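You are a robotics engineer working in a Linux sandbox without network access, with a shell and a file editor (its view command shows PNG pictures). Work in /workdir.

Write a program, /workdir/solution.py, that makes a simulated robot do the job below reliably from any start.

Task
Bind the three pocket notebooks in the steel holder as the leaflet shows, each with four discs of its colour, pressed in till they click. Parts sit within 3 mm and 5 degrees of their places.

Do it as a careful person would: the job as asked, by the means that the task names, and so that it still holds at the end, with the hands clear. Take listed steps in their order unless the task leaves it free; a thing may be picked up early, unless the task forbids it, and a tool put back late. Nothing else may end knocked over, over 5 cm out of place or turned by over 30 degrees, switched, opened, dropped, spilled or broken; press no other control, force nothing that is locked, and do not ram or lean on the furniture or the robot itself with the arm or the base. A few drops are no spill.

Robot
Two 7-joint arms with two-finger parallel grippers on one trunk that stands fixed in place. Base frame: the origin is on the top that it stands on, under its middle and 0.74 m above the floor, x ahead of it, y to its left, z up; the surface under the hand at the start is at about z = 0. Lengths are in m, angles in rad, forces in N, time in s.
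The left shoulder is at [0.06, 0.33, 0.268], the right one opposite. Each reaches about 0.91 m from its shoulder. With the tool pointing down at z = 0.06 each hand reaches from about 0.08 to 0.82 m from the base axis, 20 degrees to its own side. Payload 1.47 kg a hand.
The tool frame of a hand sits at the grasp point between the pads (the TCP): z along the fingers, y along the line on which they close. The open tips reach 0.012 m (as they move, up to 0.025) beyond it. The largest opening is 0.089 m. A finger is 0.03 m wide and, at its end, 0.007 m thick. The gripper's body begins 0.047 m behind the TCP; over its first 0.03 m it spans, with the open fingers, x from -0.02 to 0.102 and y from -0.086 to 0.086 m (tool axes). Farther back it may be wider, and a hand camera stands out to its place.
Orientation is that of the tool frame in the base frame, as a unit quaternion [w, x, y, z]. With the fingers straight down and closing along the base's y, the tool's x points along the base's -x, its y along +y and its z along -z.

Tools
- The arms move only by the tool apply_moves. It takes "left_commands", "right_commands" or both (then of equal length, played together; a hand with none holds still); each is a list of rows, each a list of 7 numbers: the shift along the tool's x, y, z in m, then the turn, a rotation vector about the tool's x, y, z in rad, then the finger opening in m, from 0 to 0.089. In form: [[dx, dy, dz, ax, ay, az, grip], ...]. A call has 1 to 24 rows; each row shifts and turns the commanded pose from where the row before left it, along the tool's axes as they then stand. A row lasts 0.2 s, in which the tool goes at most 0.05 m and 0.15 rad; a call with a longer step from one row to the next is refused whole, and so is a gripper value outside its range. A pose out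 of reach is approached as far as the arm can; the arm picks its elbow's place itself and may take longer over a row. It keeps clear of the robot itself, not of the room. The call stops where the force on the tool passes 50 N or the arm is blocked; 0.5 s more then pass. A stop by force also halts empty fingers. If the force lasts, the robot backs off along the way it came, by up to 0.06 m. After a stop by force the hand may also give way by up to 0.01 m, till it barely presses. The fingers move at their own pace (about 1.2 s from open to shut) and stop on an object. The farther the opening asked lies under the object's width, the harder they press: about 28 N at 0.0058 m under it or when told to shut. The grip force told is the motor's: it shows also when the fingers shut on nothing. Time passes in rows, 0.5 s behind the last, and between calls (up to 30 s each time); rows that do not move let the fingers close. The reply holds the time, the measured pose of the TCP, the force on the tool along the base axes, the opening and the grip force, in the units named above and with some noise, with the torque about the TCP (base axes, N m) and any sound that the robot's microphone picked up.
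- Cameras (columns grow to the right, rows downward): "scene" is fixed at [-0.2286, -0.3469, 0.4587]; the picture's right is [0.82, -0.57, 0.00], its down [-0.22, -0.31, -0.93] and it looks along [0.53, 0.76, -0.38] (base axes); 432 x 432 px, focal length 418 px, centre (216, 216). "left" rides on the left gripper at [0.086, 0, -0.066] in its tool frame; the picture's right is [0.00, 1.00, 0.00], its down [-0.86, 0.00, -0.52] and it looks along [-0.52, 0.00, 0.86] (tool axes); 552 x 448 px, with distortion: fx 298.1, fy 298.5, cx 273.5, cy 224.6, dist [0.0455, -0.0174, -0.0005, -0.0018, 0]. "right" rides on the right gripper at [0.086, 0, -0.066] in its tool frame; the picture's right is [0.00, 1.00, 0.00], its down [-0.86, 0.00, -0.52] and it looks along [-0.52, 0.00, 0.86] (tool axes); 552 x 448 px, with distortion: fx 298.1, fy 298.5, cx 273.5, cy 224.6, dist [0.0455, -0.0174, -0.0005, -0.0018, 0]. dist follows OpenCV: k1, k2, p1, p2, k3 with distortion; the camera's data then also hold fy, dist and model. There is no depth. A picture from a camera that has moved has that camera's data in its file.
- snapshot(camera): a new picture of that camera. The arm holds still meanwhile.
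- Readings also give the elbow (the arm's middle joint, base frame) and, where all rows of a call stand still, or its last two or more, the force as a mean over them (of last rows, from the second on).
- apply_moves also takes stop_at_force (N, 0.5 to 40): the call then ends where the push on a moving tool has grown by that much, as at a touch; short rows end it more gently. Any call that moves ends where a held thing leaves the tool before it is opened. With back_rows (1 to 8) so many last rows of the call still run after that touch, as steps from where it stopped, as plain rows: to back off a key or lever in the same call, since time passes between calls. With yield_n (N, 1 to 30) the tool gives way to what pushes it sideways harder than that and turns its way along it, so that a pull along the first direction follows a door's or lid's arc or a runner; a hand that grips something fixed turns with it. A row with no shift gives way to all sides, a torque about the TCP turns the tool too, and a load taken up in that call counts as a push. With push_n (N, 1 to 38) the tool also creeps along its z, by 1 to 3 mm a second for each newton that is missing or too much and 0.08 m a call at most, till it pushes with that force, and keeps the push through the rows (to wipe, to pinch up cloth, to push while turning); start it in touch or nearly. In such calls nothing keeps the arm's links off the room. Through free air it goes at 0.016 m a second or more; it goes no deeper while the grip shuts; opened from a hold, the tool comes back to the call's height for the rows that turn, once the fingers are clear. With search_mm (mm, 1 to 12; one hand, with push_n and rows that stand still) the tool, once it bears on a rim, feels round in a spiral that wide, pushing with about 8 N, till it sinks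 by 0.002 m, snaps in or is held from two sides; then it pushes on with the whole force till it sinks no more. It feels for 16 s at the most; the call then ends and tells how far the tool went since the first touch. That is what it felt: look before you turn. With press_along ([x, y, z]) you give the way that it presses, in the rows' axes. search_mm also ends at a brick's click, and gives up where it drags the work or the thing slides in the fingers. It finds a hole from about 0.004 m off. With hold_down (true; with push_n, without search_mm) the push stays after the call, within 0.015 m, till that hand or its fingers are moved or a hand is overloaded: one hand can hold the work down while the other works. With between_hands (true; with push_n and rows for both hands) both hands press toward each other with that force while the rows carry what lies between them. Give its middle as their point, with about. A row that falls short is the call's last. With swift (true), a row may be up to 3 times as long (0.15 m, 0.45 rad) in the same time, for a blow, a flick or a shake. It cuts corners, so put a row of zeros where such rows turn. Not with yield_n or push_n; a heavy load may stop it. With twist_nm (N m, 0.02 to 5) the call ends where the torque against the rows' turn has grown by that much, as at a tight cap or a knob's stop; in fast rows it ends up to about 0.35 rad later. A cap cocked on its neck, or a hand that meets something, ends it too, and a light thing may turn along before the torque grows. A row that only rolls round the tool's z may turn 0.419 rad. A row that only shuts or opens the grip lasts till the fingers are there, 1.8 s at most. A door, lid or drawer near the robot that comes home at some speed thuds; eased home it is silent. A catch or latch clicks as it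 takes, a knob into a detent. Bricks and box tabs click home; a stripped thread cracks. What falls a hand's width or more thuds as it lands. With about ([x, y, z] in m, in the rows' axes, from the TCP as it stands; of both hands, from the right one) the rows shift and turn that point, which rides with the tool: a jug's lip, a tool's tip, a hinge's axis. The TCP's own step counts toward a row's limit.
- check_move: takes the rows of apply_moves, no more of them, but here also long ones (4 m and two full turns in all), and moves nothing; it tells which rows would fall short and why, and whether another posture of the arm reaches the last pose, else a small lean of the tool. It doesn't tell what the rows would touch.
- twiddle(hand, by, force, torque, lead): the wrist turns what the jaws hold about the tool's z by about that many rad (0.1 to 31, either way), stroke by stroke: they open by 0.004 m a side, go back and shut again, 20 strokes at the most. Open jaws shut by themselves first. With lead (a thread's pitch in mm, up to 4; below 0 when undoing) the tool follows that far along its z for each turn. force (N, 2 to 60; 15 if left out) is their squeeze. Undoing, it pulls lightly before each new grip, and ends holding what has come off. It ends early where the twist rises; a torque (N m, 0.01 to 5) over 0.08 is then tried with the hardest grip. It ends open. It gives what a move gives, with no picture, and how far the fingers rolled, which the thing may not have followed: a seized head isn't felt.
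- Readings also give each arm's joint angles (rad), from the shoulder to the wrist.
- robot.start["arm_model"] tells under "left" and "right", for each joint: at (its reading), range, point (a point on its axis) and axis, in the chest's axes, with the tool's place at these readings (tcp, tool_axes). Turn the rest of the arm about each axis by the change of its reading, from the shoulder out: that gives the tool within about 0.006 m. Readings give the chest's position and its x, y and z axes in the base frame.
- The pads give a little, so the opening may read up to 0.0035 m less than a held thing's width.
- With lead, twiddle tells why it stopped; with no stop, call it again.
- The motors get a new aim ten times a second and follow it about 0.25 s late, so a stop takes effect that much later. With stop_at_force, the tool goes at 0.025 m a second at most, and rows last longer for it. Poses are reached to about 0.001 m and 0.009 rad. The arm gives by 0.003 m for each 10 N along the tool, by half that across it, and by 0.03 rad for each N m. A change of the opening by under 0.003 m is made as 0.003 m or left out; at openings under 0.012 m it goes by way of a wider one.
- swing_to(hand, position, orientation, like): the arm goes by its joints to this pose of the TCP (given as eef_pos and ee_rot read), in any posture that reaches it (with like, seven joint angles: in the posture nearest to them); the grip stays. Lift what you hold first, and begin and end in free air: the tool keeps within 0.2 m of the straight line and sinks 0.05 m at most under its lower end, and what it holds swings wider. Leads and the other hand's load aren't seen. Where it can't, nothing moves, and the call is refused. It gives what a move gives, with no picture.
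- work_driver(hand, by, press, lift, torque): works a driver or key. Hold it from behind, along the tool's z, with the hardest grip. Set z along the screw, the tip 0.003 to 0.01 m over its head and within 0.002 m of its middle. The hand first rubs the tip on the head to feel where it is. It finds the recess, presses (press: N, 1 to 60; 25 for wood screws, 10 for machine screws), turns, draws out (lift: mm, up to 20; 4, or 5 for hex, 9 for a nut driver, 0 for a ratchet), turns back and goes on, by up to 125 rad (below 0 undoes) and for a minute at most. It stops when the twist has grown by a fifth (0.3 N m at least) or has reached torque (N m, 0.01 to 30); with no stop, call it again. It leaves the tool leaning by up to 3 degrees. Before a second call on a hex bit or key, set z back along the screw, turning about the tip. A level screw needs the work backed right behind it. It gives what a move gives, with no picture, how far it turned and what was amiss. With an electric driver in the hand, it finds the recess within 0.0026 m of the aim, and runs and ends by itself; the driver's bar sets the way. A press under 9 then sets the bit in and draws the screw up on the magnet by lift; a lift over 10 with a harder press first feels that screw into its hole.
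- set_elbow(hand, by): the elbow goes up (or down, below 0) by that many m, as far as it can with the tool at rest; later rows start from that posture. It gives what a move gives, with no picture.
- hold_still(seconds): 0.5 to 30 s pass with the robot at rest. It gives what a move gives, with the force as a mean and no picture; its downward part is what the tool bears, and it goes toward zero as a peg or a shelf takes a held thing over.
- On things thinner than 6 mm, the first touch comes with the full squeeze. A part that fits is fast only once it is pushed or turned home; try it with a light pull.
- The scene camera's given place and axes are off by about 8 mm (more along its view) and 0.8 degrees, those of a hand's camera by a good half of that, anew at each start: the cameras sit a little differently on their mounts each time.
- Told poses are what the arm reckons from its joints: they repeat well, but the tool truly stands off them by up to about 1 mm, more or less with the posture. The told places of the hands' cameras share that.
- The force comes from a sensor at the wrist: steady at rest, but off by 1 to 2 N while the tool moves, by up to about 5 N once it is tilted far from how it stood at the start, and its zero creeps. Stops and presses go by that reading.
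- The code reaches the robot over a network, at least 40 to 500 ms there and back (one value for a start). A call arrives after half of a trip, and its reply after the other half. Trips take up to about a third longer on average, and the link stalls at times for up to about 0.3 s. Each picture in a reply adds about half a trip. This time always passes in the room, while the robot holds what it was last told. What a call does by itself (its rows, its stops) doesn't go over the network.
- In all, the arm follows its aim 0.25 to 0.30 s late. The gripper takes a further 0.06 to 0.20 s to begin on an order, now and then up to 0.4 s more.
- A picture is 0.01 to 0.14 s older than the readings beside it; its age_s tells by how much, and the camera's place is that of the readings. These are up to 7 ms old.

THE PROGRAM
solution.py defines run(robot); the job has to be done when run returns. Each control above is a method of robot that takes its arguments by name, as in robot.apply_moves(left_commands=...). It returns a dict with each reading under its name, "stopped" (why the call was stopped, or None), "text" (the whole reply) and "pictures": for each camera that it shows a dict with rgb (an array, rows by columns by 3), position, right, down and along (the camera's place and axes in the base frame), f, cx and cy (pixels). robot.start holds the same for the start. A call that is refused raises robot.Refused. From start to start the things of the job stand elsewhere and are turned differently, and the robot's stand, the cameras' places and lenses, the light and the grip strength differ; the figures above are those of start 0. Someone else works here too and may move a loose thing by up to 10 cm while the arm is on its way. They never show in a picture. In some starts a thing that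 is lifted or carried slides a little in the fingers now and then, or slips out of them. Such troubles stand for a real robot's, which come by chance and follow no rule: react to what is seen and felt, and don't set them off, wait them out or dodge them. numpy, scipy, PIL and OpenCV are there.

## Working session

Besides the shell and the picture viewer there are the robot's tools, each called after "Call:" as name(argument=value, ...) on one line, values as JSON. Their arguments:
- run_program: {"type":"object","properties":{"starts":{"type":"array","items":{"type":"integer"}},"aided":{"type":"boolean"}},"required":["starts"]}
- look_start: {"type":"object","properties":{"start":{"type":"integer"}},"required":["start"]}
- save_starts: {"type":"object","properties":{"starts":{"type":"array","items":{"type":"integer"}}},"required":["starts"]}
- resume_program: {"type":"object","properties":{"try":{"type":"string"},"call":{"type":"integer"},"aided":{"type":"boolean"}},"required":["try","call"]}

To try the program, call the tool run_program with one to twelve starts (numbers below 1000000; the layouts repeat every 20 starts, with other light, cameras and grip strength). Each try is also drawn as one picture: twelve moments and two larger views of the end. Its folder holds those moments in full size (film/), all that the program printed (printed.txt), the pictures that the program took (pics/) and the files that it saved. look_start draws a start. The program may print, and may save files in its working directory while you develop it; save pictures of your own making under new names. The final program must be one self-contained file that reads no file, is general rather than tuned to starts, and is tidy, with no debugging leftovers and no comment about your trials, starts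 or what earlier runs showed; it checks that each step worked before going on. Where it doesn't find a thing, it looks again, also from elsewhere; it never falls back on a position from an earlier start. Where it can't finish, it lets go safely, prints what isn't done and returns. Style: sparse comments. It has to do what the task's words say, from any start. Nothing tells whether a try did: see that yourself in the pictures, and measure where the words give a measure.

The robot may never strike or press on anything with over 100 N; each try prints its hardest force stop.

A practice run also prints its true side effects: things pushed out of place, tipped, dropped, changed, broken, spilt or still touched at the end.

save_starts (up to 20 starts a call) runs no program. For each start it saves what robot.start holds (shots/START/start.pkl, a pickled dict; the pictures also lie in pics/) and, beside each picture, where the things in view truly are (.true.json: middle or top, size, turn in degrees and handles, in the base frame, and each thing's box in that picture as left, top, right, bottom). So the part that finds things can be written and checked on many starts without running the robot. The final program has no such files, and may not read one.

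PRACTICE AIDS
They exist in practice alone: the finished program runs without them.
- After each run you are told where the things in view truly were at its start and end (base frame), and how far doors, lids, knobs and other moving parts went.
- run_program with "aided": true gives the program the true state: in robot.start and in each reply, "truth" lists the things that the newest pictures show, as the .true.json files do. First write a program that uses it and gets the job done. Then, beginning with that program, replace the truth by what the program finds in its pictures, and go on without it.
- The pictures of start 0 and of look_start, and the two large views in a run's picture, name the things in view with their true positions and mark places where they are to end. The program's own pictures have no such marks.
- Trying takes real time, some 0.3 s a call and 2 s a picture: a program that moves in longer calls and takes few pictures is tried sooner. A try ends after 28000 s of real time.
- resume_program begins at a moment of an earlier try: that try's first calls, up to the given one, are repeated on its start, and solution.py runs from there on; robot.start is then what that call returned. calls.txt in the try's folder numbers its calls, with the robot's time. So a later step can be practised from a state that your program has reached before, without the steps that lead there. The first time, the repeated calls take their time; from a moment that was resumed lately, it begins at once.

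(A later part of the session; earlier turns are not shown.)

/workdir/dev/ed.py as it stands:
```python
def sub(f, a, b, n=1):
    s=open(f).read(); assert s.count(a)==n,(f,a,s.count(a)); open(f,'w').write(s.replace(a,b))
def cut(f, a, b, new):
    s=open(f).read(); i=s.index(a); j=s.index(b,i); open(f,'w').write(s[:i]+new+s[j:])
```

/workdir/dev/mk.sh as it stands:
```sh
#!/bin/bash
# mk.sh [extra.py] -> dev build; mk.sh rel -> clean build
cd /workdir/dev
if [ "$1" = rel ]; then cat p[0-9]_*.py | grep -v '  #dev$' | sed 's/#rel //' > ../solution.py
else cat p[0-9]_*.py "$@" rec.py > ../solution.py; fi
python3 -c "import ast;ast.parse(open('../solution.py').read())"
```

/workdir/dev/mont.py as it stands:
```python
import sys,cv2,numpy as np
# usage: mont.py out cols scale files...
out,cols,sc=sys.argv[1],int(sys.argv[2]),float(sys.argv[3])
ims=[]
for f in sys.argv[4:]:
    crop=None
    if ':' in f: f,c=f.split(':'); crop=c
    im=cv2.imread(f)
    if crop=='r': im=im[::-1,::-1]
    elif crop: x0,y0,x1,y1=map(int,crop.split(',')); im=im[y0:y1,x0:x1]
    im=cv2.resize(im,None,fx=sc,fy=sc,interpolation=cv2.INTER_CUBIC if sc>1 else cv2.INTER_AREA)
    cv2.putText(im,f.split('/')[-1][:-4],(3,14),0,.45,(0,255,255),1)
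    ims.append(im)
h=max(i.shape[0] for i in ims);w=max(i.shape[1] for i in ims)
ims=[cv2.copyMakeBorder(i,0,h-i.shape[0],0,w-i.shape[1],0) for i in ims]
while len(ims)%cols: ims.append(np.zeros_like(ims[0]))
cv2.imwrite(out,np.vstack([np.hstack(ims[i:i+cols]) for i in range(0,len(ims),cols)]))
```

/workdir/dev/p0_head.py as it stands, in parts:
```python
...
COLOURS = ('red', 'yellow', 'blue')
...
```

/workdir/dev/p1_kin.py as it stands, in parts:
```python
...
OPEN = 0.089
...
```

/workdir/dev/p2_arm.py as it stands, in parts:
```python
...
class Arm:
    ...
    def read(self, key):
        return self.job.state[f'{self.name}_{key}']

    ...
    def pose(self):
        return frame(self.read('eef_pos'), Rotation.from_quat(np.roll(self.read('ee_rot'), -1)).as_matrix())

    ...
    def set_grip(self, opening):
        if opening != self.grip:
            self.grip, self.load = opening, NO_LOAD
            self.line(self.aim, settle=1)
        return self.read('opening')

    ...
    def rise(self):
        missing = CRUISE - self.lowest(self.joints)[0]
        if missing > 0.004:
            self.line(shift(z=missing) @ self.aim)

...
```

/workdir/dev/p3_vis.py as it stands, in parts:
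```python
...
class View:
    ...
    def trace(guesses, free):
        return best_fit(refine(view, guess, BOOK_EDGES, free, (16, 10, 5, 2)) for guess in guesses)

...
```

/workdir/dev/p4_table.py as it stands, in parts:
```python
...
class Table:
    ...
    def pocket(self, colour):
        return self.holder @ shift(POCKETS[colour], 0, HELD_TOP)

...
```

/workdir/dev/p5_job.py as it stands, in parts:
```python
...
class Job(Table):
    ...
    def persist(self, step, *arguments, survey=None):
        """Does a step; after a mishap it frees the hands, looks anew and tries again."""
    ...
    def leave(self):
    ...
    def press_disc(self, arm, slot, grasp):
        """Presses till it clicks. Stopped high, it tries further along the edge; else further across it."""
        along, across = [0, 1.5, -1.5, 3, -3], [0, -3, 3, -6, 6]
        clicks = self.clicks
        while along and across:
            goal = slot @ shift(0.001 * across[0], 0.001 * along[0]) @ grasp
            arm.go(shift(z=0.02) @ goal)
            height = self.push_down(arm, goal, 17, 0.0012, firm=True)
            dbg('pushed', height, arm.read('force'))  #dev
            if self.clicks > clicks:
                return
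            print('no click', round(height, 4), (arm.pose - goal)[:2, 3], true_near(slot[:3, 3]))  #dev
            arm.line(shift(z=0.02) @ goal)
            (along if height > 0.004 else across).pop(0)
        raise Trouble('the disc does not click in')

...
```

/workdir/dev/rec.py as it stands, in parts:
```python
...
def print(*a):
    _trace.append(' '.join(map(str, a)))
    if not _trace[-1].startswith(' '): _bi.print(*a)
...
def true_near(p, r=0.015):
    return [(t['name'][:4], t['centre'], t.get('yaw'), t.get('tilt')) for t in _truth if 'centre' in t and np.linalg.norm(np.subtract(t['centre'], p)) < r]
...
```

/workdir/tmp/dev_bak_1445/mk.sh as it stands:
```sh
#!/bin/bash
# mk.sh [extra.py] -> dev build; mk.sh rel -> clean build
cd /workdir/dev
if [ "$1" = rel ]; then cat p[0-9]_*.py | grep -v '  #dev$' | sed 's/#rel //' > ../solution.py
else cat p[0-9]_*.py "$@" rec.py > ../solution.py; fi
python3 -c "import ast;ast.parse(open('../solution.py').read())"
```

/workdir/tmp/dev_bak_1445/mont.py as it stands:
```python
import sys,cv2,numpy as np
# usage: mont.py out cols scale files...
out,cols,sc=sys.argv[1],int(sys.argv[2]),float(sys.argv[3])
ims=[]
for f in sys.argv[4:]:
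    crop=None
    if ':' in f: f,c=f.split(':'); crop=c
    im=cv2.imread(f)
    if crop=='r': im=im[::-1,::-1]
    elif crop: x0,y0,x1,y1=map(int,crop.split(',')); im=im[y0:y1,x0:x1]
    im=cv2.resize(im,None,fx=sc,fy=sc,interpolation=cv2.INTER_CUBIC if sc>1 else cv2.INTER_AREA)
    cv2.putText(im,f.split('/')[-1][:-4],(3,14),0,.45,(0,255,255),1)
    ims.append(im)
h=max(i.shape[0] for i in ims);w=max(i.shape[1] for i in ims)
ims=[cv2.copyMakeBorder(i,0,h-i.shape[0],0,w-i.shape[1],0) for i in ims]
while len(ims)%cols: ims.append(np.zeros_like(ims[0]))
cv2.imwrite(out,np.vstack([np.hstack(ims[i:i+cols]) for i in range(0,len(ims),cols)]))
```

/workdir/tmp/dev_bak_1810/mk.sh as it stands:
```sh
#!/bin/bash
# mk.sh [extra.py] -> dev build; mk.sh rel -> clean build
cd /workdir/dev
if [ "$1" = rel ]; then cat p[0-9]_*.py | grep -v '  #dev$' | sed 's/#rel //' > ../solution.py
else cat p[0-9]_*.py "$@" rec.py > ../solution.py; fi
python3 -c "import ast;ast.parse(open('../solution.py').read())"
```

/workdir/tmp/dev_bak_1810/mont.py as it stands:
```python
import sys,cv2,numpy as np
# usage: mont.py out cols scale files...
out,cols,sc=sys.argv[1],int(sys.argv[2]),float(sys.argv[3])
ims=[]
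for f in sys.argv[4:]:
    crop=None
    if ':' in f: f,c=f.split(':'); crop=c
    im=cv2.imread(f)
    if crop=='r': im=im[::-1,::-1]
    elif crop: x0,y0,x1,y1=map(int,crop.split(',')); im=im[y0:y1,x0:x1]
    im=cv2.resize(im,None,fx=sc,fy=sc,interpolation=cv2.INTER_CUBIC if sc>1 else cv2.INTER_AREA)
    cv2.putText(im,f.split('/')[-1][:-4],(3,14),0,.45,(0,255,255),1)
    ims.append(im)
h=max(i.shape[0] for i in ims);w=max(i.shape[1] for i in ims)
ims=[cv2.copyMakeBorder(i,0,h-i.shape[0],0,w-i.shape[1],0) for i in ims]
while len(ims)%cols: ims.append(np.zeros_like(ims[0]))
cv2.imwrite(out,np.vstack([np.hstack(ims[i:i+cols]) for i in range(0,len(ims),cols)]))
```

```bash
cd /workdir/dev; cat > t37.py <<'EOF'
import glob,re,numpy as np
N=0
for f in sorted(glob.glob('/workdir/runs/0[1-4]*/trace.txt')):
    L=open(f).read().split('\n')
    for i,l in enumerate(L):
        m=re.match(r'  #(\d+) snapshot',l)
        if m: n=int(m[1])
        if l.startswith('    in hand') and "'pock'" not in l and l.count('[')<=3:
            b=re.findall(r'\[([^\[\]]*?)\]',l)
            if len(b)<2 or not b[1]: continue
            try: d=(np.array(eval(b[1]))-np.array(b[0].split(),float))*1e3
            except: continue
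            N+=1
            if np.linalg.norm(d)>3: print(f[14:25],n,d.round(1),sum(x.startswith('no click') for x in L[i:i+70]))
print(N)
EOF
python3 t37.py; grep -n "no click" -B22 /workdir/runs/047_start85/trace.txt | head -30 | cut -c1-170
```

```text
013_start12 217 [-2.5 -1.8  0.6] 0
032_start42 289 [-2.   0.1 -2.7] 0
047_start85 176 [ 3.3 -0.1 -7.1] 5
941
213-  #166 apply l t220 5  [0.1251, -0.1562, 0.0936] F [-0.1, -0.8, 0.2] op 0.0179 0.0  
214-  #167 snapshot left
215-    seat [0.0013 0.001  0.    ] 0.9679778 [ 0.1227 -0.1552  0.026 ] [('bind', [0.123, -0.155, 0.026], -92.0, 6)]
216-  #168 apply l t220 1  [0.133, -0.1554, 0.0705] F [0.2, -0.8, -0.1] op 0.0179 0.1  
217-  #169 apply l t222 6 {'stop_at_force': 4} [0.1264, -0.1559, 0.0516] F [0.3, -0.9, 0.4] op 0.0179 0.0  
218-  #170 apply l t224 2  [0.1265, -0.1559, 0.0517] F [0.2, -0.8, 0.3] op 0.0051 26.4  
219-  #171 apply l t225 3  [0.1262, -0.1554, 0.0641] F [0.0, -0.9, -0.1] op 0.0048 26.8  
220-  #172 apply l t227 4  [0.1269, -0.1552, 0.1577] F [0.0, -0.8, 0.0] op 0.0051 26.2  
221-  #173 swing l t228 0  [0.2177, 0.1139, 0.1576] F [0.0, -0.1, 0.1] op 0.0051 26.3 q [0.95, -0.64, -0.0, 2.81, -0.0, 0.97, 0.95] dq 0.01 
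222-  #174 check_move every row is in reach
223-  #175 apply l t230 3  [0.2179, 0.113, 0.1408] F [-0.2, -0.1, 0.3] op 0.0051 26.2  
224-  #176 snapshot left
225-    in hand [0.2217 0.1131 0.1151] [('bind', [0.225, 0.113, 0.108], -90.0, 11)]
226-    book [ 0.0007 -0.0007  0.    ] 0.7
227-  #177 apply l t231 1  [0.2183, 0.1129, 0.1332] F [-0.3, 0.0, 0.0] op 0.0051 26.8  
228-  #178 apply l t234 19 {'stop_at_force': 3} [0.2191, 0.1121, 0.1208] F [-0.2, -0.3, 1.2] op 0.0051 26.7  {'stopped': 'stopped in row 13 (left hand): touch'}
229-  #179 apply l t235 2  [0.219, 0.1126, 0.1203] F [-0.4, -0.7, 4.7] op 0.0051 26.4  
230-  #180 apply l t236 2  [0.2188, 0.1122, 0.1201] F [-0.4, 0.5, 8.6] op 0.0051 26.3  
231-  #181 apply l t237 2  [0.2196, 0.1117, 0.12] F [-0.7, 1.5, 13.1] op 0.0051 26.3  
232-  #182 apply l t238 3  [0.2198, 0.1116, 0.1199] F [-0.9, 1.7, 16.9] op 0.0051 26.4  
233-  #183 apply l t239 3  [0.2194, 0.1115, 0.1198] F [-0.2, 2.0, 20.3] op 0.0051 26.3  
234-    pushed 0.006614396433928749 [-0.2, 2.0, 20.3]
235:no click 0.0066 [ 0.0007 -0.001 ] [('bind', [0.227, 0.112, 0.087], -89.0, 12)]
236-  #184 apply l t240 1  [0.2182, 0.1132, 0.133] F [-0.3, -0.1, -0.1] op 0.0051 26.4  
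237-  #185 apply l t241 1  [0.2186, 0.1143, 0.1331] F [-0.1, -0.2, 0.1] op 0.0051 26.4  
238-  #186 apply l t244 19 {'stop_at_force': 3} [0.2189, 0.114, 0.1207] F [-0.2, -0.4, 1.1] op 0.0051 26.2  {'stopped': 'stopped in row 13 (left hand): touch'}
239-  #187 apply l t245 2  [0.2185, 0.1139, 0.1203] F [0.3, 0.8, 4.9] op 0.0051 26.4  
240-  #188 apply l t246 2  [0.2192, 0.1136, 0.1199] F [-0.5, 0.3, 8.6] op 0.0051 26.1  
241-  #189 apply l t247 2  [0.2192, 0.1133, 0.1198] F [-0.6, 1.3, 12.8] op 0.0051 26.6  
242-  #190 apply l t248 2  [0.2193, 0.1132, 0.1197] F [-0.8, 1.7, 16.3] op 0.0051 25.8  
```

```bash
cd /workdir/runs/047_start77; python3 -c "
import cv2; a=cv2.imread('film.png'); cv2.imwrite('/workdir/tmp/a.png',cv2.resize(a[600:],None,fx=1.1,fy=1.1))"; ls film; grep "    after" trace.txt | head -4 | cut -c1-150
```

```text
00_0s.png
01_32s.png
02_57s.png
03_79s.png
04_104s.png
05_136s.png
06_159s.png
07_196s.png
08_251s.png
09_311s.png
10_390s.png
11_476s.png
    after [-0.0012  0.0008  0.    ] 0.7305773 [('bind', [0.222, -0.062, 0.088], -90.0, 5)]
    after [-0.0016 -0.0007  0.    ] 0.7452323 [('bind', [0.222, -0.038, 0.088], -91.0, 11)]
    after [-0.0008  0.0007  0.    ] 0.7356522 [('bind', [0.222, -0.012, 0.088], -90.0, 21)]
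    after [-0.0016 -0.0001  0.    ] 0.7338379 [('bind', [0.222, 0.013, 0.088], -90.0, 20)]
```

View /workdir/tmp/a.png

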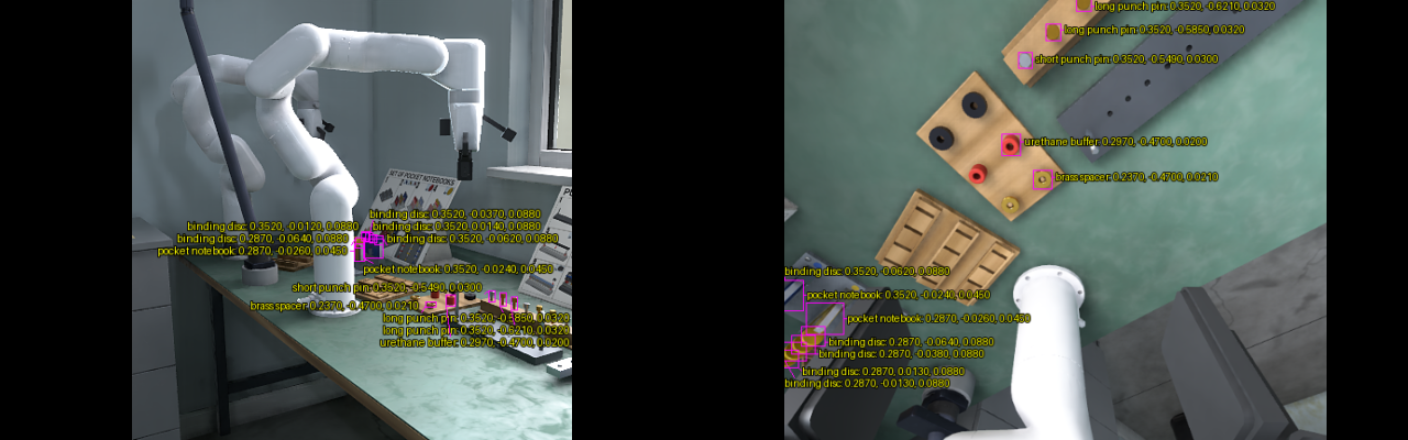

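```bash
cd /workdir/dev; cat > /tmp/e.py <<'EOF'
exec(open('/workdir/dev/ed.py').read())
sub('p5_job.py','''        along, across = [0, 1.5, -1.5, 3, -3], [0, -3, 3, -6, 6]
        clicks = self.clicks
''','''        along, across = [0, 1.5, -1.5, 3, -3, 0.7, -0.7], [0, -3, 3, -6, 6]
        clicks, on_edge = self.clicks, 0.008
''')
sub('p5_job.py','''            (along if height > 0.004 else across).pop(0)
''','''            on_edge = max(on_edge, height)
            (along if height > on_edge - 0.004 else across).pop(0)
''')
sub('p5_job.py','Stopped high, it tries further along the edge; else further across it.','Stopped on the edge, it tries further along it; in the slot, further across.')
EOF
python3 /tmp/e.py; ./mk.sh rel; cp ../solution.py /workdir/tmp/solution_rel_1.py; awk 'length>120{print FNR": "$0}' ../solution.py; grep -n "#" ../solution.py | grep -v "^[0-9]*: *# ---" ; grep -n "print\|open(" ../solution.py; tail -15 ../solution.py
```

```text
101:# Balls (x, y, z, radius) that cover the links, in the axes of shoulder, elbow, wrist and tool.
389:# A notebook's frame: middle of its punched edge, x across the covers, y along the edge, z up.
390:# A disc's frame: its middle, y along its axle.
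405:# A lying part: its width, the error of its outline, and how far it reaches along directions in its own axes.
1128:                print('setback:', reason)
1475:        print('stopped:', trouble)
1479:    print('not done: ' + ', '.join(undone) if undone else 'all three notebooks are bound')
            self.inspect()
        if (colour, number) not in self.fitted:
            raise Trouble(f'the {colour} disc did not stay in its slot')


def run(robot):
    job = Job(robot)
    try:
        job.work()
    except Trouble as trouble:
        print('stopped:', trouble)
    job.leave()
    undone = [f'{colour} notebook' for colour in COLOURS if colour not in job.standing]
    undone += [f'{colour} disc {number + 1}' for colour, number in job.open_slots()]
    print('not done: ' + ', '.join(undone) if undone else 'all three notebooks are bound')
```

Call:
run_program(starts=[108,109,110,111,112,113,114,115,116,117])

```text
start 108: the program ran to its end; ended at 508 s after 364 calls; force stops 0; side effects: none; picture: runs/048_start108/film.png
truly, at the start (base frame, m): pocket notebook middle [0.333, 0.469, 0.049], turned -103.0 degrees; pocket notebook middle [0.396, 0.455, 0.049], turned -103.0 degrees; pocket notebook middle [0.269, 0.484, 0.049], turned -103.0 degrees; binding disc middle [0.22, 0.103, 0.026], turned -83.0 degrees; binding disc middle [0.233, -0.01, 0.026], turned -83.0 degrees; binding disc middle [0.29, 0.035, 0.026], turned -83.0 degrees; binding disc middle [0.347, 0.08, 0.026], turned -83.0 degrees; binding disc middle [0.229, 0.028, 0.026], turned -83.0 degrees; binding disc middle [0.281, 0.11, 0.026], turned -83.0 degrees; binding disc middle [0.295, -0.003, 0.026], turned -83.0 degrees; binding disc middle [0.343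, 0.117, 0.026], turned -83.0 degrees; binding disc middle [0.224, 0.065, 0.026], turned -83.0 degrees; binding disc middle [0.286, 0.073, 0.026], turned -83.0 degrees; binding disc middle [0.352, 0.042, 0.026], turned -83.0 degrees; binding disc middle [0.356, 0.004, 0.026], turned -83.0 degrees; disc rack middle [0.287, 0.053, 0.01], turned -83.0 degrees
truly, at the end (base frame, m): pocket notebook middle [0.272, 0.274, 0.045], turned -90.0 degrees; pocket notebook middle [0.337, 0.274, 0.045], turned -90.0 degrees; pocket notebook middle [0.402, 0.274, 0.045], turned -90.0 degrees; binding disc middle [0.272, 0.313, 0.088], turned -90.0 degrees; binding disc middle [0.272, 0.287, 0.088], turned 90.0 degrees; binding disc middle [0.272, 0.262, 0.088], turned -90.0 degrees; binding disc middle [0.272, 0.236, 0.088], turned -90.0 degrees; binding disc middle [0.337, 0.313, 0.088], turned -90.0 degrees; binding disc middle [0.337, 0.287, 0.088], turned -90.0 degrees; binding disc middle [0.337, 0.262, 0.088], turned -90.0 degrees; binding disc middle [0.337, 0.236, 0.088], turned -90.0 degrees; binding disc middle [0.402, 0.313, 0.088], turned -90.0 degrees; binding disc middle [0.402, 0.287, 0.088], turned -90.0 degrees; binding disc middle [0.402, 0.236, 0.088], turned -90.0 degrees; binding disc middle [0.402, 0.262, 0.088], turned 90.0 degrees; short punch pin middle [0.402, -0.357, 0.03], turned -90.0 degrees
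setback: the left hand lost its part
all three notebooks are bound

start 109: the program ran to its end; ended at 461 s after 350 calls; force stops 0; side effects: none; picture: runs/048_start109/film.png
truly, at the start (base frame, m): pocket notebook middle [0.165, 0.58, 0.049], turned -86.0 degrees; pocket notebook middle [0.23, 0.584, 0.049], turned -86.0 degrees; pocket notebook middle [0.1, 0.576, 0.049], turned -86.0 degrees; binding disc middle [0.116, 0.197, 0.026], turned -71.0 degrees; binding disc middle [0.246, 0.202, 0.026], turned -71.0 degrees; binding disc middle [0.141, 0.125, 0.026], turned -71.0 degrees; binding disc middle [0.175, 0.217, 0.026], turned -71.0 degrees; binding disc middle [0.234, 0.237, 0.026], turned -71.0 degrees; binding disc middle [0.129, 0.161, 0.026], turned -71.0 degrees; binding disc middle [0.187, 0.181, 0.026], turned -71.0 degrees; binding disc middle [0.271, 0.13, 0.026], turned -71.0 degrees; thumb nut middle [0.357, -0.01, 0.017], turned 90.0 degrees; thumb nut middle [0.357, -0.07, 0.017], turned 90.0 degrees; urethane buffer middle [0.297, -0.01, 0.02], turned -90.0 degrees; leaflet middle [0.55, 0.282, 0.133], turned -95.0 degrees; urethane buffer middle [0.297, -0.07, 0.02], turned -90.0 degrees
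truly, at the end (base frame, m): pocket notebook middle [0.222, 0.376, 0.045], turned -90.0 degrees; pocket notebook middle [0.287, 0.375, 0.045], turned -90.0 degrees; pocket notebook middle [0.352, 0.375, 0.045], turned -90.0 degrees; binding disc middle [0.222, 0.414, 0.088], turned 90.0 degrees; binding disc middle [0.222, 0.338, 0.088], turned 90.0 degrees; binding disc middle [0.222, 0.388, 0.088], turned -90.0 degrees; binding disc middle [0.222, 0.363, 0.088], turned -89.0 degrees; binding disc middle [0.287, 0.388, 0.088], turned -90.0 degrees; binding disc middle [0.287, 0.413, 0.088], turned 90.0 degrees; binding disc middle [0.287, 0.337, 0.088], turned -90.0 degrees; binding disc middle [0.287, 0.362, 0.088], turned -90.0 degrees; binding disc middle [0.352, 0.413, 0.088], turned 90.0 degrees; binding disc middle [0.352, 0.388, 0.088], turned 90.0 degrees; binding disc middle [0.352, 0.362, 0.088], turned -90.0 degrees; binding disc middle [0.352, 0.337, 0.088], turned -90.0 degrees; short punch pin middle [0.352, -0.257, 0.03], turned -90.0 degrees
all three notebooks are bound

start 110: the program ran to its end; ended at 555 s after 382 calls; force stops 0; side effects: none; picture: runs/048_start110/film.png
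truly, at the start (base frame, m): pocket notebook middle [0.365, 0.471, 0.049], turned -65.0 degrees; pocket notebook middle [0.424, 0.498, 0.049], turned -65.0 degrees; pocket notebook middle [0.306, 0.443, 0.049], turned -65.0 degrees; binding disc middle [0.25, 0.069, 0.026], turned -64.0 degrees; binding disc middle [0.3, -0.034, 0.026], turned -64.0 degrees; binding disc middle [0.339, 0.027, 0.026], turned -64.0 degrees; binding disc middle [0.379, 0.089, 0.026], turned -64.0 degrees; binding disc middle [0.283, 0.0, 0.026], turned -64.0 degrees; binding disc middle [0.306, 0.096, 0.026], turned -64.0 degrees; binding disc middle [0.356, -0.007, 0.026], turned -64.0 degrees; binding disc middle [0.362, 0.123, 0.026], turned -64.0 degrees; binding disc middle [0.267, 0.035, 0.026], turned -64.0 degrees; binding disc middle [0.323, 0.062, 0.026], turned -64.0 degrees; binding disc middle [0.395, 0.054, 0.026], turned -64.0 degrees; binding disc middle [0.412, 0.02, 0.026], turned -64.0 degrees; leaflet middle [0.626, 0.327, 0.133], turned -83.0 degrees
truly, at the end (base frame, m): pocket notebook middle [0.272, 0.274, 0.045], turned -90.0 degrees; pocket notebook middle [0.337, 0.274, 0.045], turned -90.0 degrees; pocket notebook middle [0.402, 0.275, 0.045], turned -90.0 degrees; binding disc middle [0.272, 0.313, 0.088], turned -90.0 degrees; binding disc middle [0.272, 0.287, 0.088], turned 90.0 degrees; binding disc middle [0.272, 0.262, 0.088], turned -90.0 degrees; binding disc middle [0.272, 0.236, 0.088], turned -90.0 degrees; binding disc middle [0.337, 0.312, 0.088], turned -90.0 degrees; binding disc middle [0.337, 0.287, 0.088], turned -90.0 degrees; binding disc middle [0.337, 0.262, 0.088], turned -90.0 degrees; binding disc middle [0.337, 0.236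, 0.088], turned -90.0 degrees; binding disc middle [0.402, 0.287, 0.088], turned -90.0 degrees; binding disc middle [0.402, 0.237, 0.088], turned -90.0 degrees; binding disc middle [0.402, 0.262, 0.088], turned -90.0 degrees; binding disc middle [0.402, 0.313, 0.088], turned -90.0 degrees; short punch pin middle [0.402, -0.357, 0.03], turned -90.0 degrees
all three notebooks are bound

start 111: the program ran to its end; ended at 348 s after 222 calls; force stops 0; side effects: none; picture: runs/048_start111/film.png
truly, at the start (base frame, m): pocket notebook middle [0.32, 0.543, 0.049], turned -120.0 degrees; pocket notebook middle [0.376, 0.511, 0.049], turned -120.0 degrees; pocket notebook middle [0.264, 0.576, 0.049], turned -120.0 degrees; binding disc middle [0.222, 0.112, 0.026], turned -55.0 degrees; binding disc middle [0.288, 0.019, 0.026], turned -55.0 degrees; binding disc middle [0.316, 0.086, 0.026], turned -55.0 degrees; binding disc middle [0.345, 0.152, 0.026], turned -55.0 degrees; binding disc middle [0.266, 0.05, 0.026], turned -55.0 degrees; binding disc middle [0.273, 0.148, 0.026], turned -55.0 degrees; binding disc middle [0.338, 0.055, 0.026], turned -55.0 degrees; binding disc middle [0.324, 0.184, 0.026], turned -55.0 degrees; binding disc middle [0.244, 0.081, 0.026], turned -55.0 degrees; binding disc middle [0.295, 0.117, 0.026], turned -55.0 degrees; binding disc middle [0.367, 0.121, 0.026], turned -55.0 degrees; binding disc middle [0.389, 0.09, 0.026], turned -55.0 degrees; leaflet middle [0.569, 0.362, 0.133], turned -97.0 degrees
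truly, at the end (base frame, m): pocket notebook middle [0.272, 0.326, 0.045], turned -90.0 degrees; pocket notebook middle [0.407, 0.49, 0.02], turned -120.0 degrees; pocket notebook middle [0.264, 0.576, 0.049], turned -120.0 degrees; binding disc middle [0.222, 0.112, 0.026], turned -55.0 degrees; binding disc middle [0.288, 0.019, 0.026], turned -55.0 degrees; binding disc middle [0.316, 0.086, 0.026], turned -55.0 degrees; binding disc middle [0.345, 0.152, 0.026], turned -55.0 degrees; binding disc middle [0.266, 0.05, 0.026], turned -55.0 degrees; binding disc middle [0.273, 0.148, 0.026], turned -55.0 degrees; binding disc middle [0.338, 0.055, 0.026], turned -55.0 degrees; binding disc middle [0.324, 0.184, 0.026], turned -55.0 degrees; binding disc middle [0.244, 0.081, 0.026], turned -55.0 degrees; binding disc middle [0.295, 0.117, 0.026], turned -55.0 degrees; binding disc middle [0.367, 0.121, 0.026], turned -55.0 degrees; binding disc middle [0.389, 0.09, 0.026], turned -55.0 degrees; short punch pin middle [0.402, -0.307, 0.03], turned -90.0 degrees
setback: the left hand lost its part
setback: no hand gets at the fallen yellow notebook
setback: no hand gets at the fallen yellow notebook
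setback: no hand gets at the fallen yellow notebook
setback: no hand gets at the fallen yellow notebook
setback: no hand gets at the fallen yellow notebook
stopped: no hand gets at the fallen yellow notebook
not done: yellow notebook, blue notebook, red disc 1, red disc 2, red disc 3, red disc 4, yellow disc 1, yellow disc 2, yellow disc 3, yellow disc 4, blue disc 1, blue disc 2, blue disc 3, blue disc 4

start 112: the program ran to its end; ended at 481 s after 351 calls; force stops 0; side effects: none; picture: runs/048_start112/film.png
truly, at the start (base frame, m): pocket notebook middle [0.216, 0.457, 0.049], turned -81.0 degrees; pocket notebook middle [0.281, 0.467, 0.049], turned -81.0 degrees; pocket notebook middle [0.152, 0.447, 0.049], turned -81.0 degrees; binding disc middle [0.115, 0.12, 0.026], turned -85.0 degrees; binding disc middle [0.125, 0.006, 0.026], turned -85.0 degrees; binding disc middle [0.184, 0.049, 0.026], turned -85.0 degrees; binding disc middle [0.242, 0.093, 0.026], turned -85.0 degrees; binding disc middle [0.122, 0.044, 0.026], turned -85.0 degrees; binding disc middle [0.177, 0.125, 0.026], turned -85.0 degrees; binding disc middle [0.187, 0.012, 0.026], turned -85.0 degrees; binding disc middle [0.239, 0.13, 0.026], turned -85.0 degrees; binding disc middle [0.181, 0.087, 0.026], turned -85.0 degrees; binding disc middle [0.246, 0.055, 0.026], turned -85.0 degrees; binding disc middle [0.249, 0.017, 0.026], turned -85.0 degrees; thumb nut middle [0.357, -0.11, 0.017], turned 90.0 degrees; leaflet middle [0.566, 0.351, 0.133], turned -94.0 degrees
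truly, at the end (base frame, m): pocket notebook middle [0.222, 0.275, 0.045], turned -90.0 degrees; pocket notebook middle [0.287, 0.275, 0.045], turned -90.0 degrees; pocket notebook middle [0.352, 0.275, 0.045], turned -90.0 degrees; binding disc middle [0.222, 0.313, 0.088], turned -90.0 degrees; binding disc middle [0.222, 0.288, 0.088], turned -90.0 degrees; binding disc middle [0.222, 0.262, 0.088], turned -90.0 degrees; binding disc middle [0.222, 0.237, 0.088], turned -90.0 degrees; binding disc middle [0.287, 0.287, 0.088], turned -90.0 degrees; binding disc middle [0.287, 0.313, 0.088], turned -90.0 degrees; binding disc middle [0.287, 0.262, 0.088], turned -90.0 degrees; binding disc middle [0.287, 0.236, 0.088], turned -90.0 degrees; binding disc middle [0.352, 0.313, 0.088], turned -90.0 degrees; binding disc middle [0.352, 0.288, 0.088], turned -90.0 degrees; binding disc middle [0.352, 0.262, 0.088], turned -90.0 degrees; binding disc middle [0.352, 0.237, 0.088], turned -90.0 degrees; short punch pin middle [0.352, -0.357, 0.03], turned -90.0 degrees
all three notebooks are bound

start 113: the program ran to its end; ended at 527 s after 374 calls; force stops 0; side effects: none; picture: runs/048_start113/film.png
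truly, at the start (base frame, m): pocket notebook middle [0.32, 0.541, 0.049], turned -72.0 degrees; pocket notebook middle [0.382, 0.561, 0.049], turned -72.0 degrees; pocket notebook middle [0.258, 0.522, 0.049], turned -72.0 degrees; binding disc middle [0.282, 0.197, 0.026], turned -90.0 degrees; binding disc middle [0.283, 0.083, 0.026], turned -90.0 degrees; binding disc middle [0.344, 0.121, 0.026], turned -90.0 degrees; binding disc middle [0.406, 0.16, 0.026], turned -90.0 degrees; binding disc middle [0.282, 0.121, 0.026], turned -90.0 degrees; binding disc middle [0.344, 0.197, 0.026], turned -90.0 degrees; binding disc middle [0.345, 0.083, 0.026], turned -90.0 degrees; binding disc middle [0.406, 0.198, 0.026], turned -90.0 degrees; binding disc middle [0.282, 0.159, 0.026], turned -90.0 degrees; binding disc middle [0.344, 0.159, 0.026], turned -90.0 degrees; binding disc middle [0.406, 0.122, 0.026], turned -90.0 degrees; binding disc middle [0.407, 0.084, 0.026], turned -90.0 degrees; thumb nut middle [0.407, -0.06, 0.017], turned 90.0 degrees
truly, at the end (base frame, m): pocket notebook middle [0.271, 0.324, 0.045], turned -90.0 degrees; pocket notebook middle [0.337, 0.325, 0.045], turned -90.0 degrees; pocket notebook middle [0.402, 0.325, 0.045], turned -90.0 degrees; binding disc middle [0.271, 0.312, 0.088], turned -90.0 degrees; binding disc middle [0.271, 0.337, 0.088], turned -90.0 degrees; binding disc middle [0.271, 0.286, 0.088], turned -90.0 degrees; binding disc middle [0.271, 0.363, 0.088], turned 90.0 degrees; binding disc middle [0.337, 0.338, 0.088], turned -90.0 degrees; binding disc middle [0.337, 0.287, 0.088], turned -90.0 degrees; binding disc middle [0.337, 0.312, 0.088], turned -90.0 degrees; binding disc middle [0.337, 0.363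, 0.088], turned 90.0 degrees; binding disc middle [0.402, 0.312, 0.088], turned -90.0 degrees; binding disc middle [0.402, 0.287, 0.088], turned -90.0 degrees; binding disc middle [0.402, 0.363, 0.088], turned 90.0 degrees; binding disc middle [0.402, 0.337, 0.088], turned 90.0 degrees; short punch pin middle [0.402, -0.307, 0.03], turned -90.0 degrees
setback: the left hand lost its part
all three notebooks are bound

start 114: the program ran to its end; ended at 576 s after 360 calls; force stops 0; side effects: none; picture: runs/048_start114/film.png
truly, at the start (base frame, m): pocket notebook middle [0.302, 0.514, 0.049], turned -102.0 degrees; pocket notebook middle [0.366, 0.501, 0.049], turned -102.0 degrees; binding disc middle [0.254, 0.162, 0.026], turned -88.0 degrees; binding disc middle [0.259, 0.048, 0.026], turned -88.0 degrees; binding disc middle [0.32, 0.089, 0.026], turned -88.0 degrees; binding disc middle [0.38, 0.129, 0.026], turned -88.0 degrees; binding disc middle [0.258, 0.086, 0.026], turned -88.0 degrees; binding disc middle [0.316, 0.165, 0.026], turned -88.0 degrees; binding disc middle [0.321, 0.051, 0.026], turned -88.0 degrees; binding disc middle [0.378, 0.167, 0.026], turned -88.0 degrees; binding disc middle [0.256, 0.124, 0.026], turned -88.0 degrees; binding disc middle [0.318, 0.127, 0.026], turned -88.0 degrees; binding disc middle [0.381, 0.091, 0.026], turned -88.0 degrees; binding disc middle [0.383, 0.054, 0.026], turned -88.0 degrees; notebook rack middle [0.302, 0.514, 0.013], turned -102.0 degrees; leaflet middle [0.537, 0.208, 0.133], turned -94.0 degrees
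truly, at the end (base frame, m): pocket notebook middle [0.222, 0.325, 0.045], turned -90.0 degrees; pocket notebook middle [0.287, 0.324, 0.045], turned -90.0 degrees; pocket notebook middle [0.352, 0.324, 0.045], turned -90.0 degrees; binding disc middle [0.222, 0.338, 0.088], turned -90.0 degrees; binding disc middle [0.222, 0.313, 0.088], turned -90.0 degrees; binding disc middle [0.222, 0.287, 0.088], turned -90.0 degrees; binding disc middle [0.222, 0.363, 0.088], turned 90.0 degrees; binding disc middle [0.287, 0.337, 0.088], turned -90.0 degrees; binding disc middle [0.287, 0.286, 0.088], turned -90.0 degrees; binding disc middle [0.287, 0.312, 0.088], turned -90.0 degrees; binding disc middle [0.287, 0.363, 0.088], turned 90.0 degrees; binding disc middle [0.352, 0.312, 0.088], turned 90.0 degrees; binding disc middle [0.352, 0.286, 0.088], turned -90.0 degrees; binding disc middle [0.352, 0.337, 0.088], turned -90.0 degrees; binding disc middle [0.352, 0.363, 0.088], turned 90.0 degrees; short punch pin middle [0.352, -0.307, 0.03], turned -90.0 degrees
all three notebooks are bound

start 115: the program ran to its end; ended at 613 s after 358 calls; force stops 0; side effects: none; picture: runs/048_start115/film.png
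truly, at the start (base frame, m): pocket notebook middle [0.289, 0.246, 0.049], turned -87.0 degrees; pocket notebook middle [0.354, 0.249, 0.049], turned -87.0 degrees; pocket notebook middle [0.224, 0.243, 0.049], turned -87.0 degrees; binding disc middle [0.262, -0.078, 0.026], turned -117.0 degrees; binding disc middle [0.211, -0.18, 0.026], turned -117.0 degrees; binding disc middle [0.283, -0.174, 0.026], turned -117.0 degrees; binding disc middle [0.356, -0.168, 0.026], turned -117.0 degrees; binding disc middle [0.228, -0.146, 0.026], turned -117.0 degrees; binding disc middle [0.318, -0.106, 0.026], turned -117.0 degrees; binding disc middle [0.266, -0.208, 0.026], turned -117.0 degrees; binding disc middle [0.373, -0.134, 0.026], turned -117.0 degrees; binding disc middle [0.245, -0.112, 0.026], turned -117.0 degrees; binding disc middle [0.3, -0.14, 0.026], turned -117.0 degrees; binding disc middle [0.339, -0.202, 0.026], turned -117.0 degrees; binding disc middle [0.322, -0.236, 0.026], turned -117.0 degrees; thumb nut middle [0.357, -0.31, 0.017], turned 90.0 degrees
truly, at the end (base frame, m): pocket notebook middle [0.222, 0.074, 0.045], turned -90.0 degrees; pocket notebook middle [0.287, 0.074, 0.045], turned -90.0 degrees; pocket notebook middle [0.352, 0.074, 0.045], turned -90.0 degrees; binding disc middle [0.222, 0.036, 0.088], turned -90.0 degrees; binding disc middle [0.222, 0.062, 0.088], turned -89.0 degrees; binding disc middle [0.222, 0.087, 0.088], turned -90.0 degrees; binding disc middle [0.222, 0.113, 0.088], turned -90.0 degrees; binding disc middle [0.287, 0.062, 0.088], turned -90.0 degrees; binding disc middle [0.287, 0.036, 0.088], turned -90.0 degrees; binding disc middle [0.287, 0.087, 0.088], turned -90.0 degrees; binding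 disc middle [0.287, 0.113, 0.088], turned -90.0 degrees; binding disc middle [0.352, 0.036, 0.088], turned 90.0 degrees; binding disc middle [0.352, 0.062, 0.088], turned -90.0 degrees; binding disc middle [0.352, 0.087, 0.088], turned -90.0 degrees; binding disc middle [0.352, 0.113, 0.088], turned -90.0 degrees; short punch pin middle [0.352, -0.449, 0.03], turned -90.0 degrees
all three notebooks are bound

start 116: the program ran to its end; ended at 443 s after 348 calls; force stops 0; side effects: none; picture: runs/048_start116/film.png
truly, at the start (base frame, m): pocket notebook middle [0.261, 0.5, 0.049], turned -72.0 degrees; pocket notebook middle [0.323, 0.52, 0.049], turned -72.0 degrees; binding disc middle [0.253, 0.085, 0.026], turned -76.0 degrees; binding disc middle [0.28, -0.026, 0.026], turned -76.0 degrees; binding disc middle [0.331, 0.026, 0.026], turned -76.0 degrees; binding disc middle [0.382, 0.077, 0.026], turned -76.0 degrees; binding disc middle [0.271, 0.011, 0.026], turned -76.0 degrees; binding disc middle [0.313, 0.1, 0.026], turned -76.0 degrees; binding disc middle [0.34, -0.011, 0.026], turned -76.0 degrees; binding disc middle [0.373, 0.114, 0.026], turned -76.0 degrees; binding disc middle [0.262, 0.048, 0.026], turned -76.0 degrees; binding disc middle [0.322, 0.063, 0.026], turned -76.0 degrees; binding disc middle [0.391, 0.04, 0.026], turned -76.0 degrees; binding disc middle [0.4, 0.003, 0.026], turned -76.0 degrees; disc rack middle [0.325, 0.044, 0.01], turned -76.0 degrees; notebook rack middle [0.261, 0.5, 0.013], turned -72.0 degrees
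truly, at the end (base frame, m): pocket notebook middle [0.272, 0.276, 0.045], turned -90.0 degrees; pocket notebook middle [0.337, 0.276, 0.045], turned -90.0 degrees; pocket notebook middle [0.402, 0.275, 0.045], turned -90.0 degrees; binding disc middle [0.272, 0.288, 0.088], turned -90.0 degrees; binding disc middle [0.272, 0.263, 0.088], turned -90.0 degrees; binding disc middle [0.272, 0.238, 0.088], turned -90.0 degrees; binding disc middle [0.272, 0.314, 0.088], turned 90.0 degrees; binding disc middle [0.337, 0.288, 0.088], turned -90.0 degrees; binding disc middle [0.337, 0.238, 0.088], turned -90.0 degrees; binding disc middle [0.337, 0.263, 0.088], turned -90.0 degrees; binding disc middle [0.337, 0.314, 0.088], turned -90.0 degrees; binding disc middle [0.402, 0.313, 0.088], turned -90.0 degrees; binding disc middle [0.402, 0.237, 0.088], turned -90.0 degrees; binding disc middle [0.402, 0.263, 0.088], turned -90.0 degrees; binding disc middle [0.402, 0.288, 0.088], turned -90.0 degrees; short punch pin middle [0.402, -0.357, 0.03], turned -90.0 degrees
all three notebooks are bound

start 117: the program ran to its end; ended at 503 s after 392 calls; force stops 0; side effects: none; picture: runs/048_start117/film.png
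truly, at the start (base frame, m): pocket notebook middle [0.165, 0.132, 0.049], turned -63.0 degrees; pocket notebook middle [0.223, 0.161, 0.049], turned -63.0 degrees; pocket notebook middle [0.107, 0.102, 0.049], turned -63.0 degrees; binding disc middle [0.186, -0.337, 0.026], turned -78.0 degrees; binding disc middle [0.239, -0.287, 0.026], turned -78.0 degrees; binding disc middle [0.291, -0.237, 0.026], turned -78.0 degrees; binding disc middle [0.178, -0.3, 0.026], turned -78.0 degrees; binding disc middle [0.222, -0.213, 0.026], turned -78.0 degrees; binding disc middle [0.247, -0.324, 0.026], turned -78.0 degrees; binding disc middle [0.283, -0.2, 0.026], turned -78.0 degrees; binding disc middle [0.17, -0.263, 0.026], turned -78.0 degrees; binding disc middle [0.23, -0.25, 0.026], turned -78.0 degrees; binding disc middle [0.299, -0.274, 0.026], turned -78.0 degrees; binding disc middle [0.307, -0.311, 0.026], turned -78.0 degrees; leaflet middle [0.532, 0.039, 0.133], turned -94.0 degrees; short punch pin middle [0.352, -0.549, 0.03], turned -90.0 degrees
truly, at the end (base frame, m): pocket notebook middle [0.222, -0.025, 0.045], turned -90.0 degrees; pocket notebook middle [0.287, -0.024, 0.045], turned -90.0 degrees; pocket notebook middle [0.352, -0.024, 0.045], turned -90.0 degrees; binding disc middle [0.287, 0.014, 0.088], turned -89.0 degrees; binding disc middle [0.287, -0.037, 0.088], turned -89.0 degrees; binding disc middle [0.287, -0.012, 0.088], turned -89.0 degrees; binding disc middle [0.287, -0.063, 0.088], turned -89.0 degrees; binding disc middle [0.352, 0.014, 0.088], turned 91.0 degrees; binding disc middle [0.352, -0.012, 0.088], turned -89.0 degrees; binding disc middle [0.352, -0.063, 0.088], turned 91.0 degrees; binding disc middle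 [0.352, -0.037, 0.088], turned 91.0 degrees; long punch pin middle [0.352, -0.585, 0.032], turned -90.0 degrees; short punch pin middle [0.352, -0.549, 0.03], turned -90.0 degrees; long punch pin middle [0.352, -0.621, 0.032], turned -90.0 degrees; short punch pin middle [0.352, -0.657, 0.03], turned -90.0 degrees; brass spacer middle [0.237, -0.47, 0.021], turned -90.0 degrees
all three notebooks are bound
```

```bash
cd /workdir/dev; cd /workdir/runs/048_start111; ls pics | grep png | tr '\n' ' ' | cut -c1-900; sed -n 40,95p calls.txt | cut -c1-110; cat /workdir/dev/x_books.py
```

```text
000_left.png 000_right.png 000_scene.png 001_left.png 002_right.png 005_left.png 010_right.png 014_left.png 016_left.png 019_left.png 021_left.png 027_left.png 037_left.png 046_left.png 052_left.png 062_left.png 064_left.png 067_left.png 069_left.png 072_left.png 074_left.png 077_left.png 079_left.png 082_left.png 084_left.png 087_left.png 092_right.png 094_right.png 099_left.png 101_left.png 104_left.png 106_left.png 109_left.png 111_left.png 113_left.png 115_left.png 118_left.png 120_left.png 122_left.png 126_right.png 130_left.png 132_left.png 134_left.png 137_left.png 139_left.png 141_left.png 143_left.png 146_left.png 148_left.png 150_left.png 152_left.png 155_left.png 157_left.png 159_left.png 161_left.png 164_left.png 166_left.png 168_left.png 170_left.png 173_left.png 175_left.png 177_left.png 179_left.png 181_left.png 184_left.png 186_left.png 188_left.png 190_left.png 192_left.
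40 62.2 s swing_to
41 62.4 s check_move
42 64.2 s apply_moves
43 64.4 s snapshot
44 67.8 s apply_moves
45 70.0 s apply_moves
46 71.6 s apply_moves
47 73.1 s apply_moves
48 74.9 s apply_moves
49 76.5 s swing_to
50 78.7 s apply_moves
51 78.9 s snapshot
52 81.0 s swing_to
53 81.2 s snapshot
54 83.7 s swing_to
55 83.8 s snapshot
56 86.6 s swing_to
57 86.8 s snapshot
58 89.9 s swing_to
59 90.1 s snapshot
60 93.3 s swing_to
61 93.5 s snapshot
62 96.9 s swing_to
63 97.1 s snapshot
64 101.7 s swing_to
65 101.9 s snapshot
66 105.8 s swing_to
67 106.0 s snapshot
68 107.5 s swing_to
69 107.8 s snapshot
70 111.6 s swing_to
71 111.8 s snapshot
72 114.2 s swing_to
73 115.9 s swing_to
74 117.8 s swing_to
75 117.9 s snapshot
76 120.6 s swing_to
77 120.8 s snapshot
78 122.9 s swing_to
79 125.5 s swing_to
80 128.1 s swing_to
81 128.3 s snapshot
82 130.1 s swing_to
83 130.3 s snapshot
84 133.7 s swing_to
85 133.8 s snapshot
86 139.1 s swing_to
87 139.3 s snapshot
88 141.8 s swing_to
89 141.9 s snapshot
90 144.0 s swing_to
91 144.2 s snapshot
92 146.3 s swing_to
93 146.5 s snapshot
94 148.8 s swing_to
95 149.0 s snapshot


def run(robot):
    job = Job(robot)
    job.lost_at = min(job.arms, key=lambda a: a.pose[2, 3]).pose[:2, 3]
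    try:
        for s in (job.survey_holder, job.survey_discs, job.survey_books): job.persist(s)
        print({c: b[:2, 3] for c, b in job.racked.items()})
        for colour in sorted(COLOURS, key=lambda c: c in job.racked): job.persist(job.stand_book, colour, survey=job.survey_books)
    except Trouble as t: print('T', t)
    job.leave(); print(job.standing)
```

View /workdir/runs/048_start111/film.png

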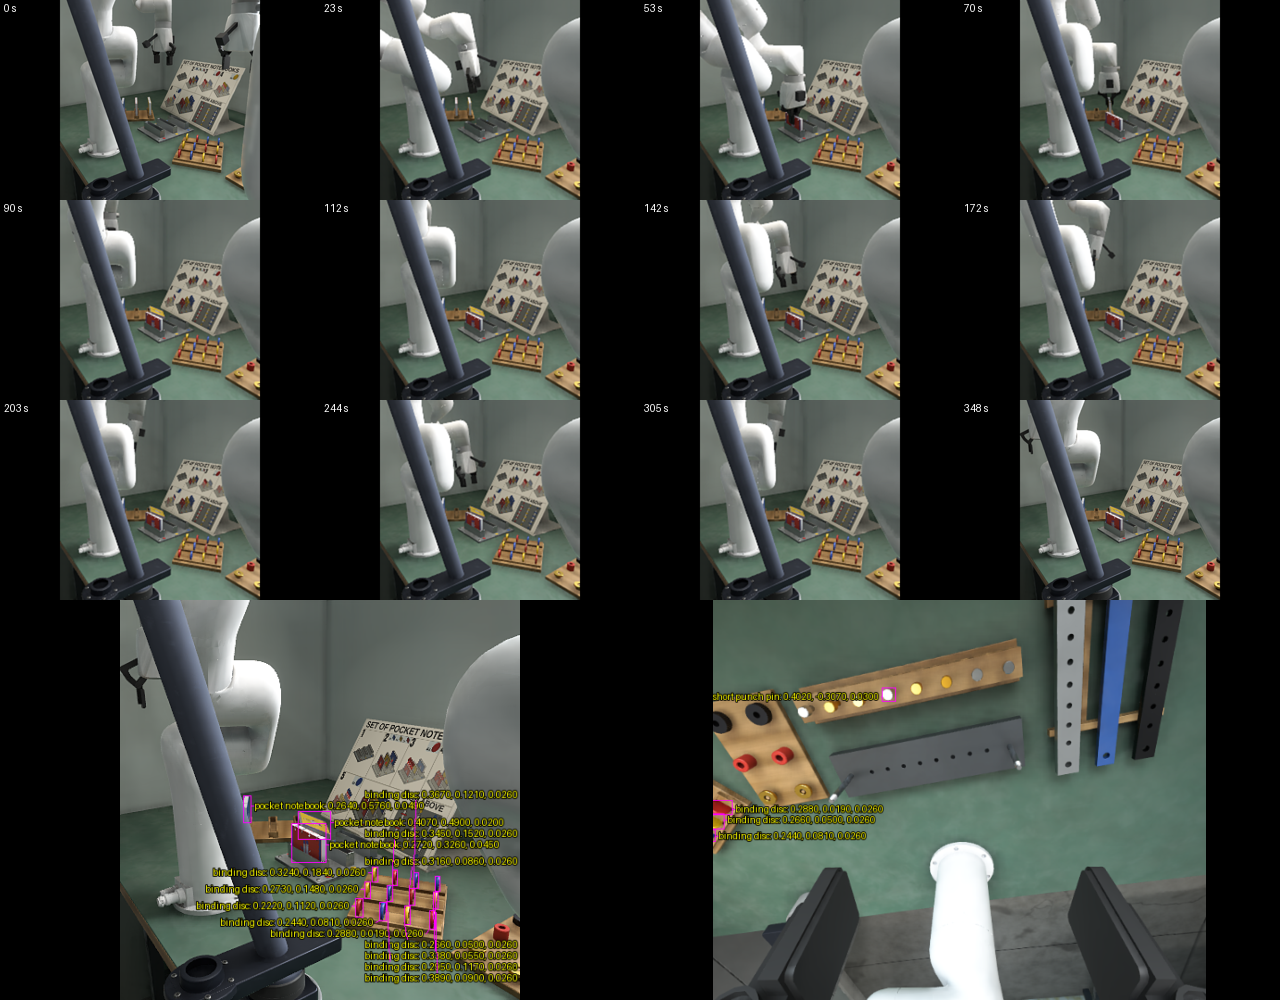

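```bash
cd /workdir/runs/048_start111/pics; python3 /workdir/dev/mont.py /workdir/tmp/a.png 3 0.9 101_left.png 104_left.png 106_left.png 109_left.png 099_left.png 064_left.png; cd /workdir/dev; cat > x_books2.py <<'EOF'


def run(robot):
    job = Job(robot)
    job.lost_at = min(job.arms, key=lambda a: a.pose[2, 3]).pose[:2, 3]
    try:
        for arm in job.arms: arm.set_grip(OPEN); arm.rise()
        job.persist(job.survey_holder)
        job.standing = {c for c in COLOURS if true_near(job.pocket(c)[:3, 3] - .037 * Z, .006)}
        for s in (job.survey_discs, job.survey_books): job.persist(s)
        print(job.standing, {c: b[:2, 3] for c, b in job.racked.items()})
        for colour in sorted(set(COLOURS) - job.standing, key=lambda c: c in job.racked): job.persist(job.stand_book, colour, survey=job.survey_books)
    except Trouble as t: print('T', t)
    job.leave(); print(job.standing)
EOF
./mk.sh x_books2.py
```

```text
(no output)
```

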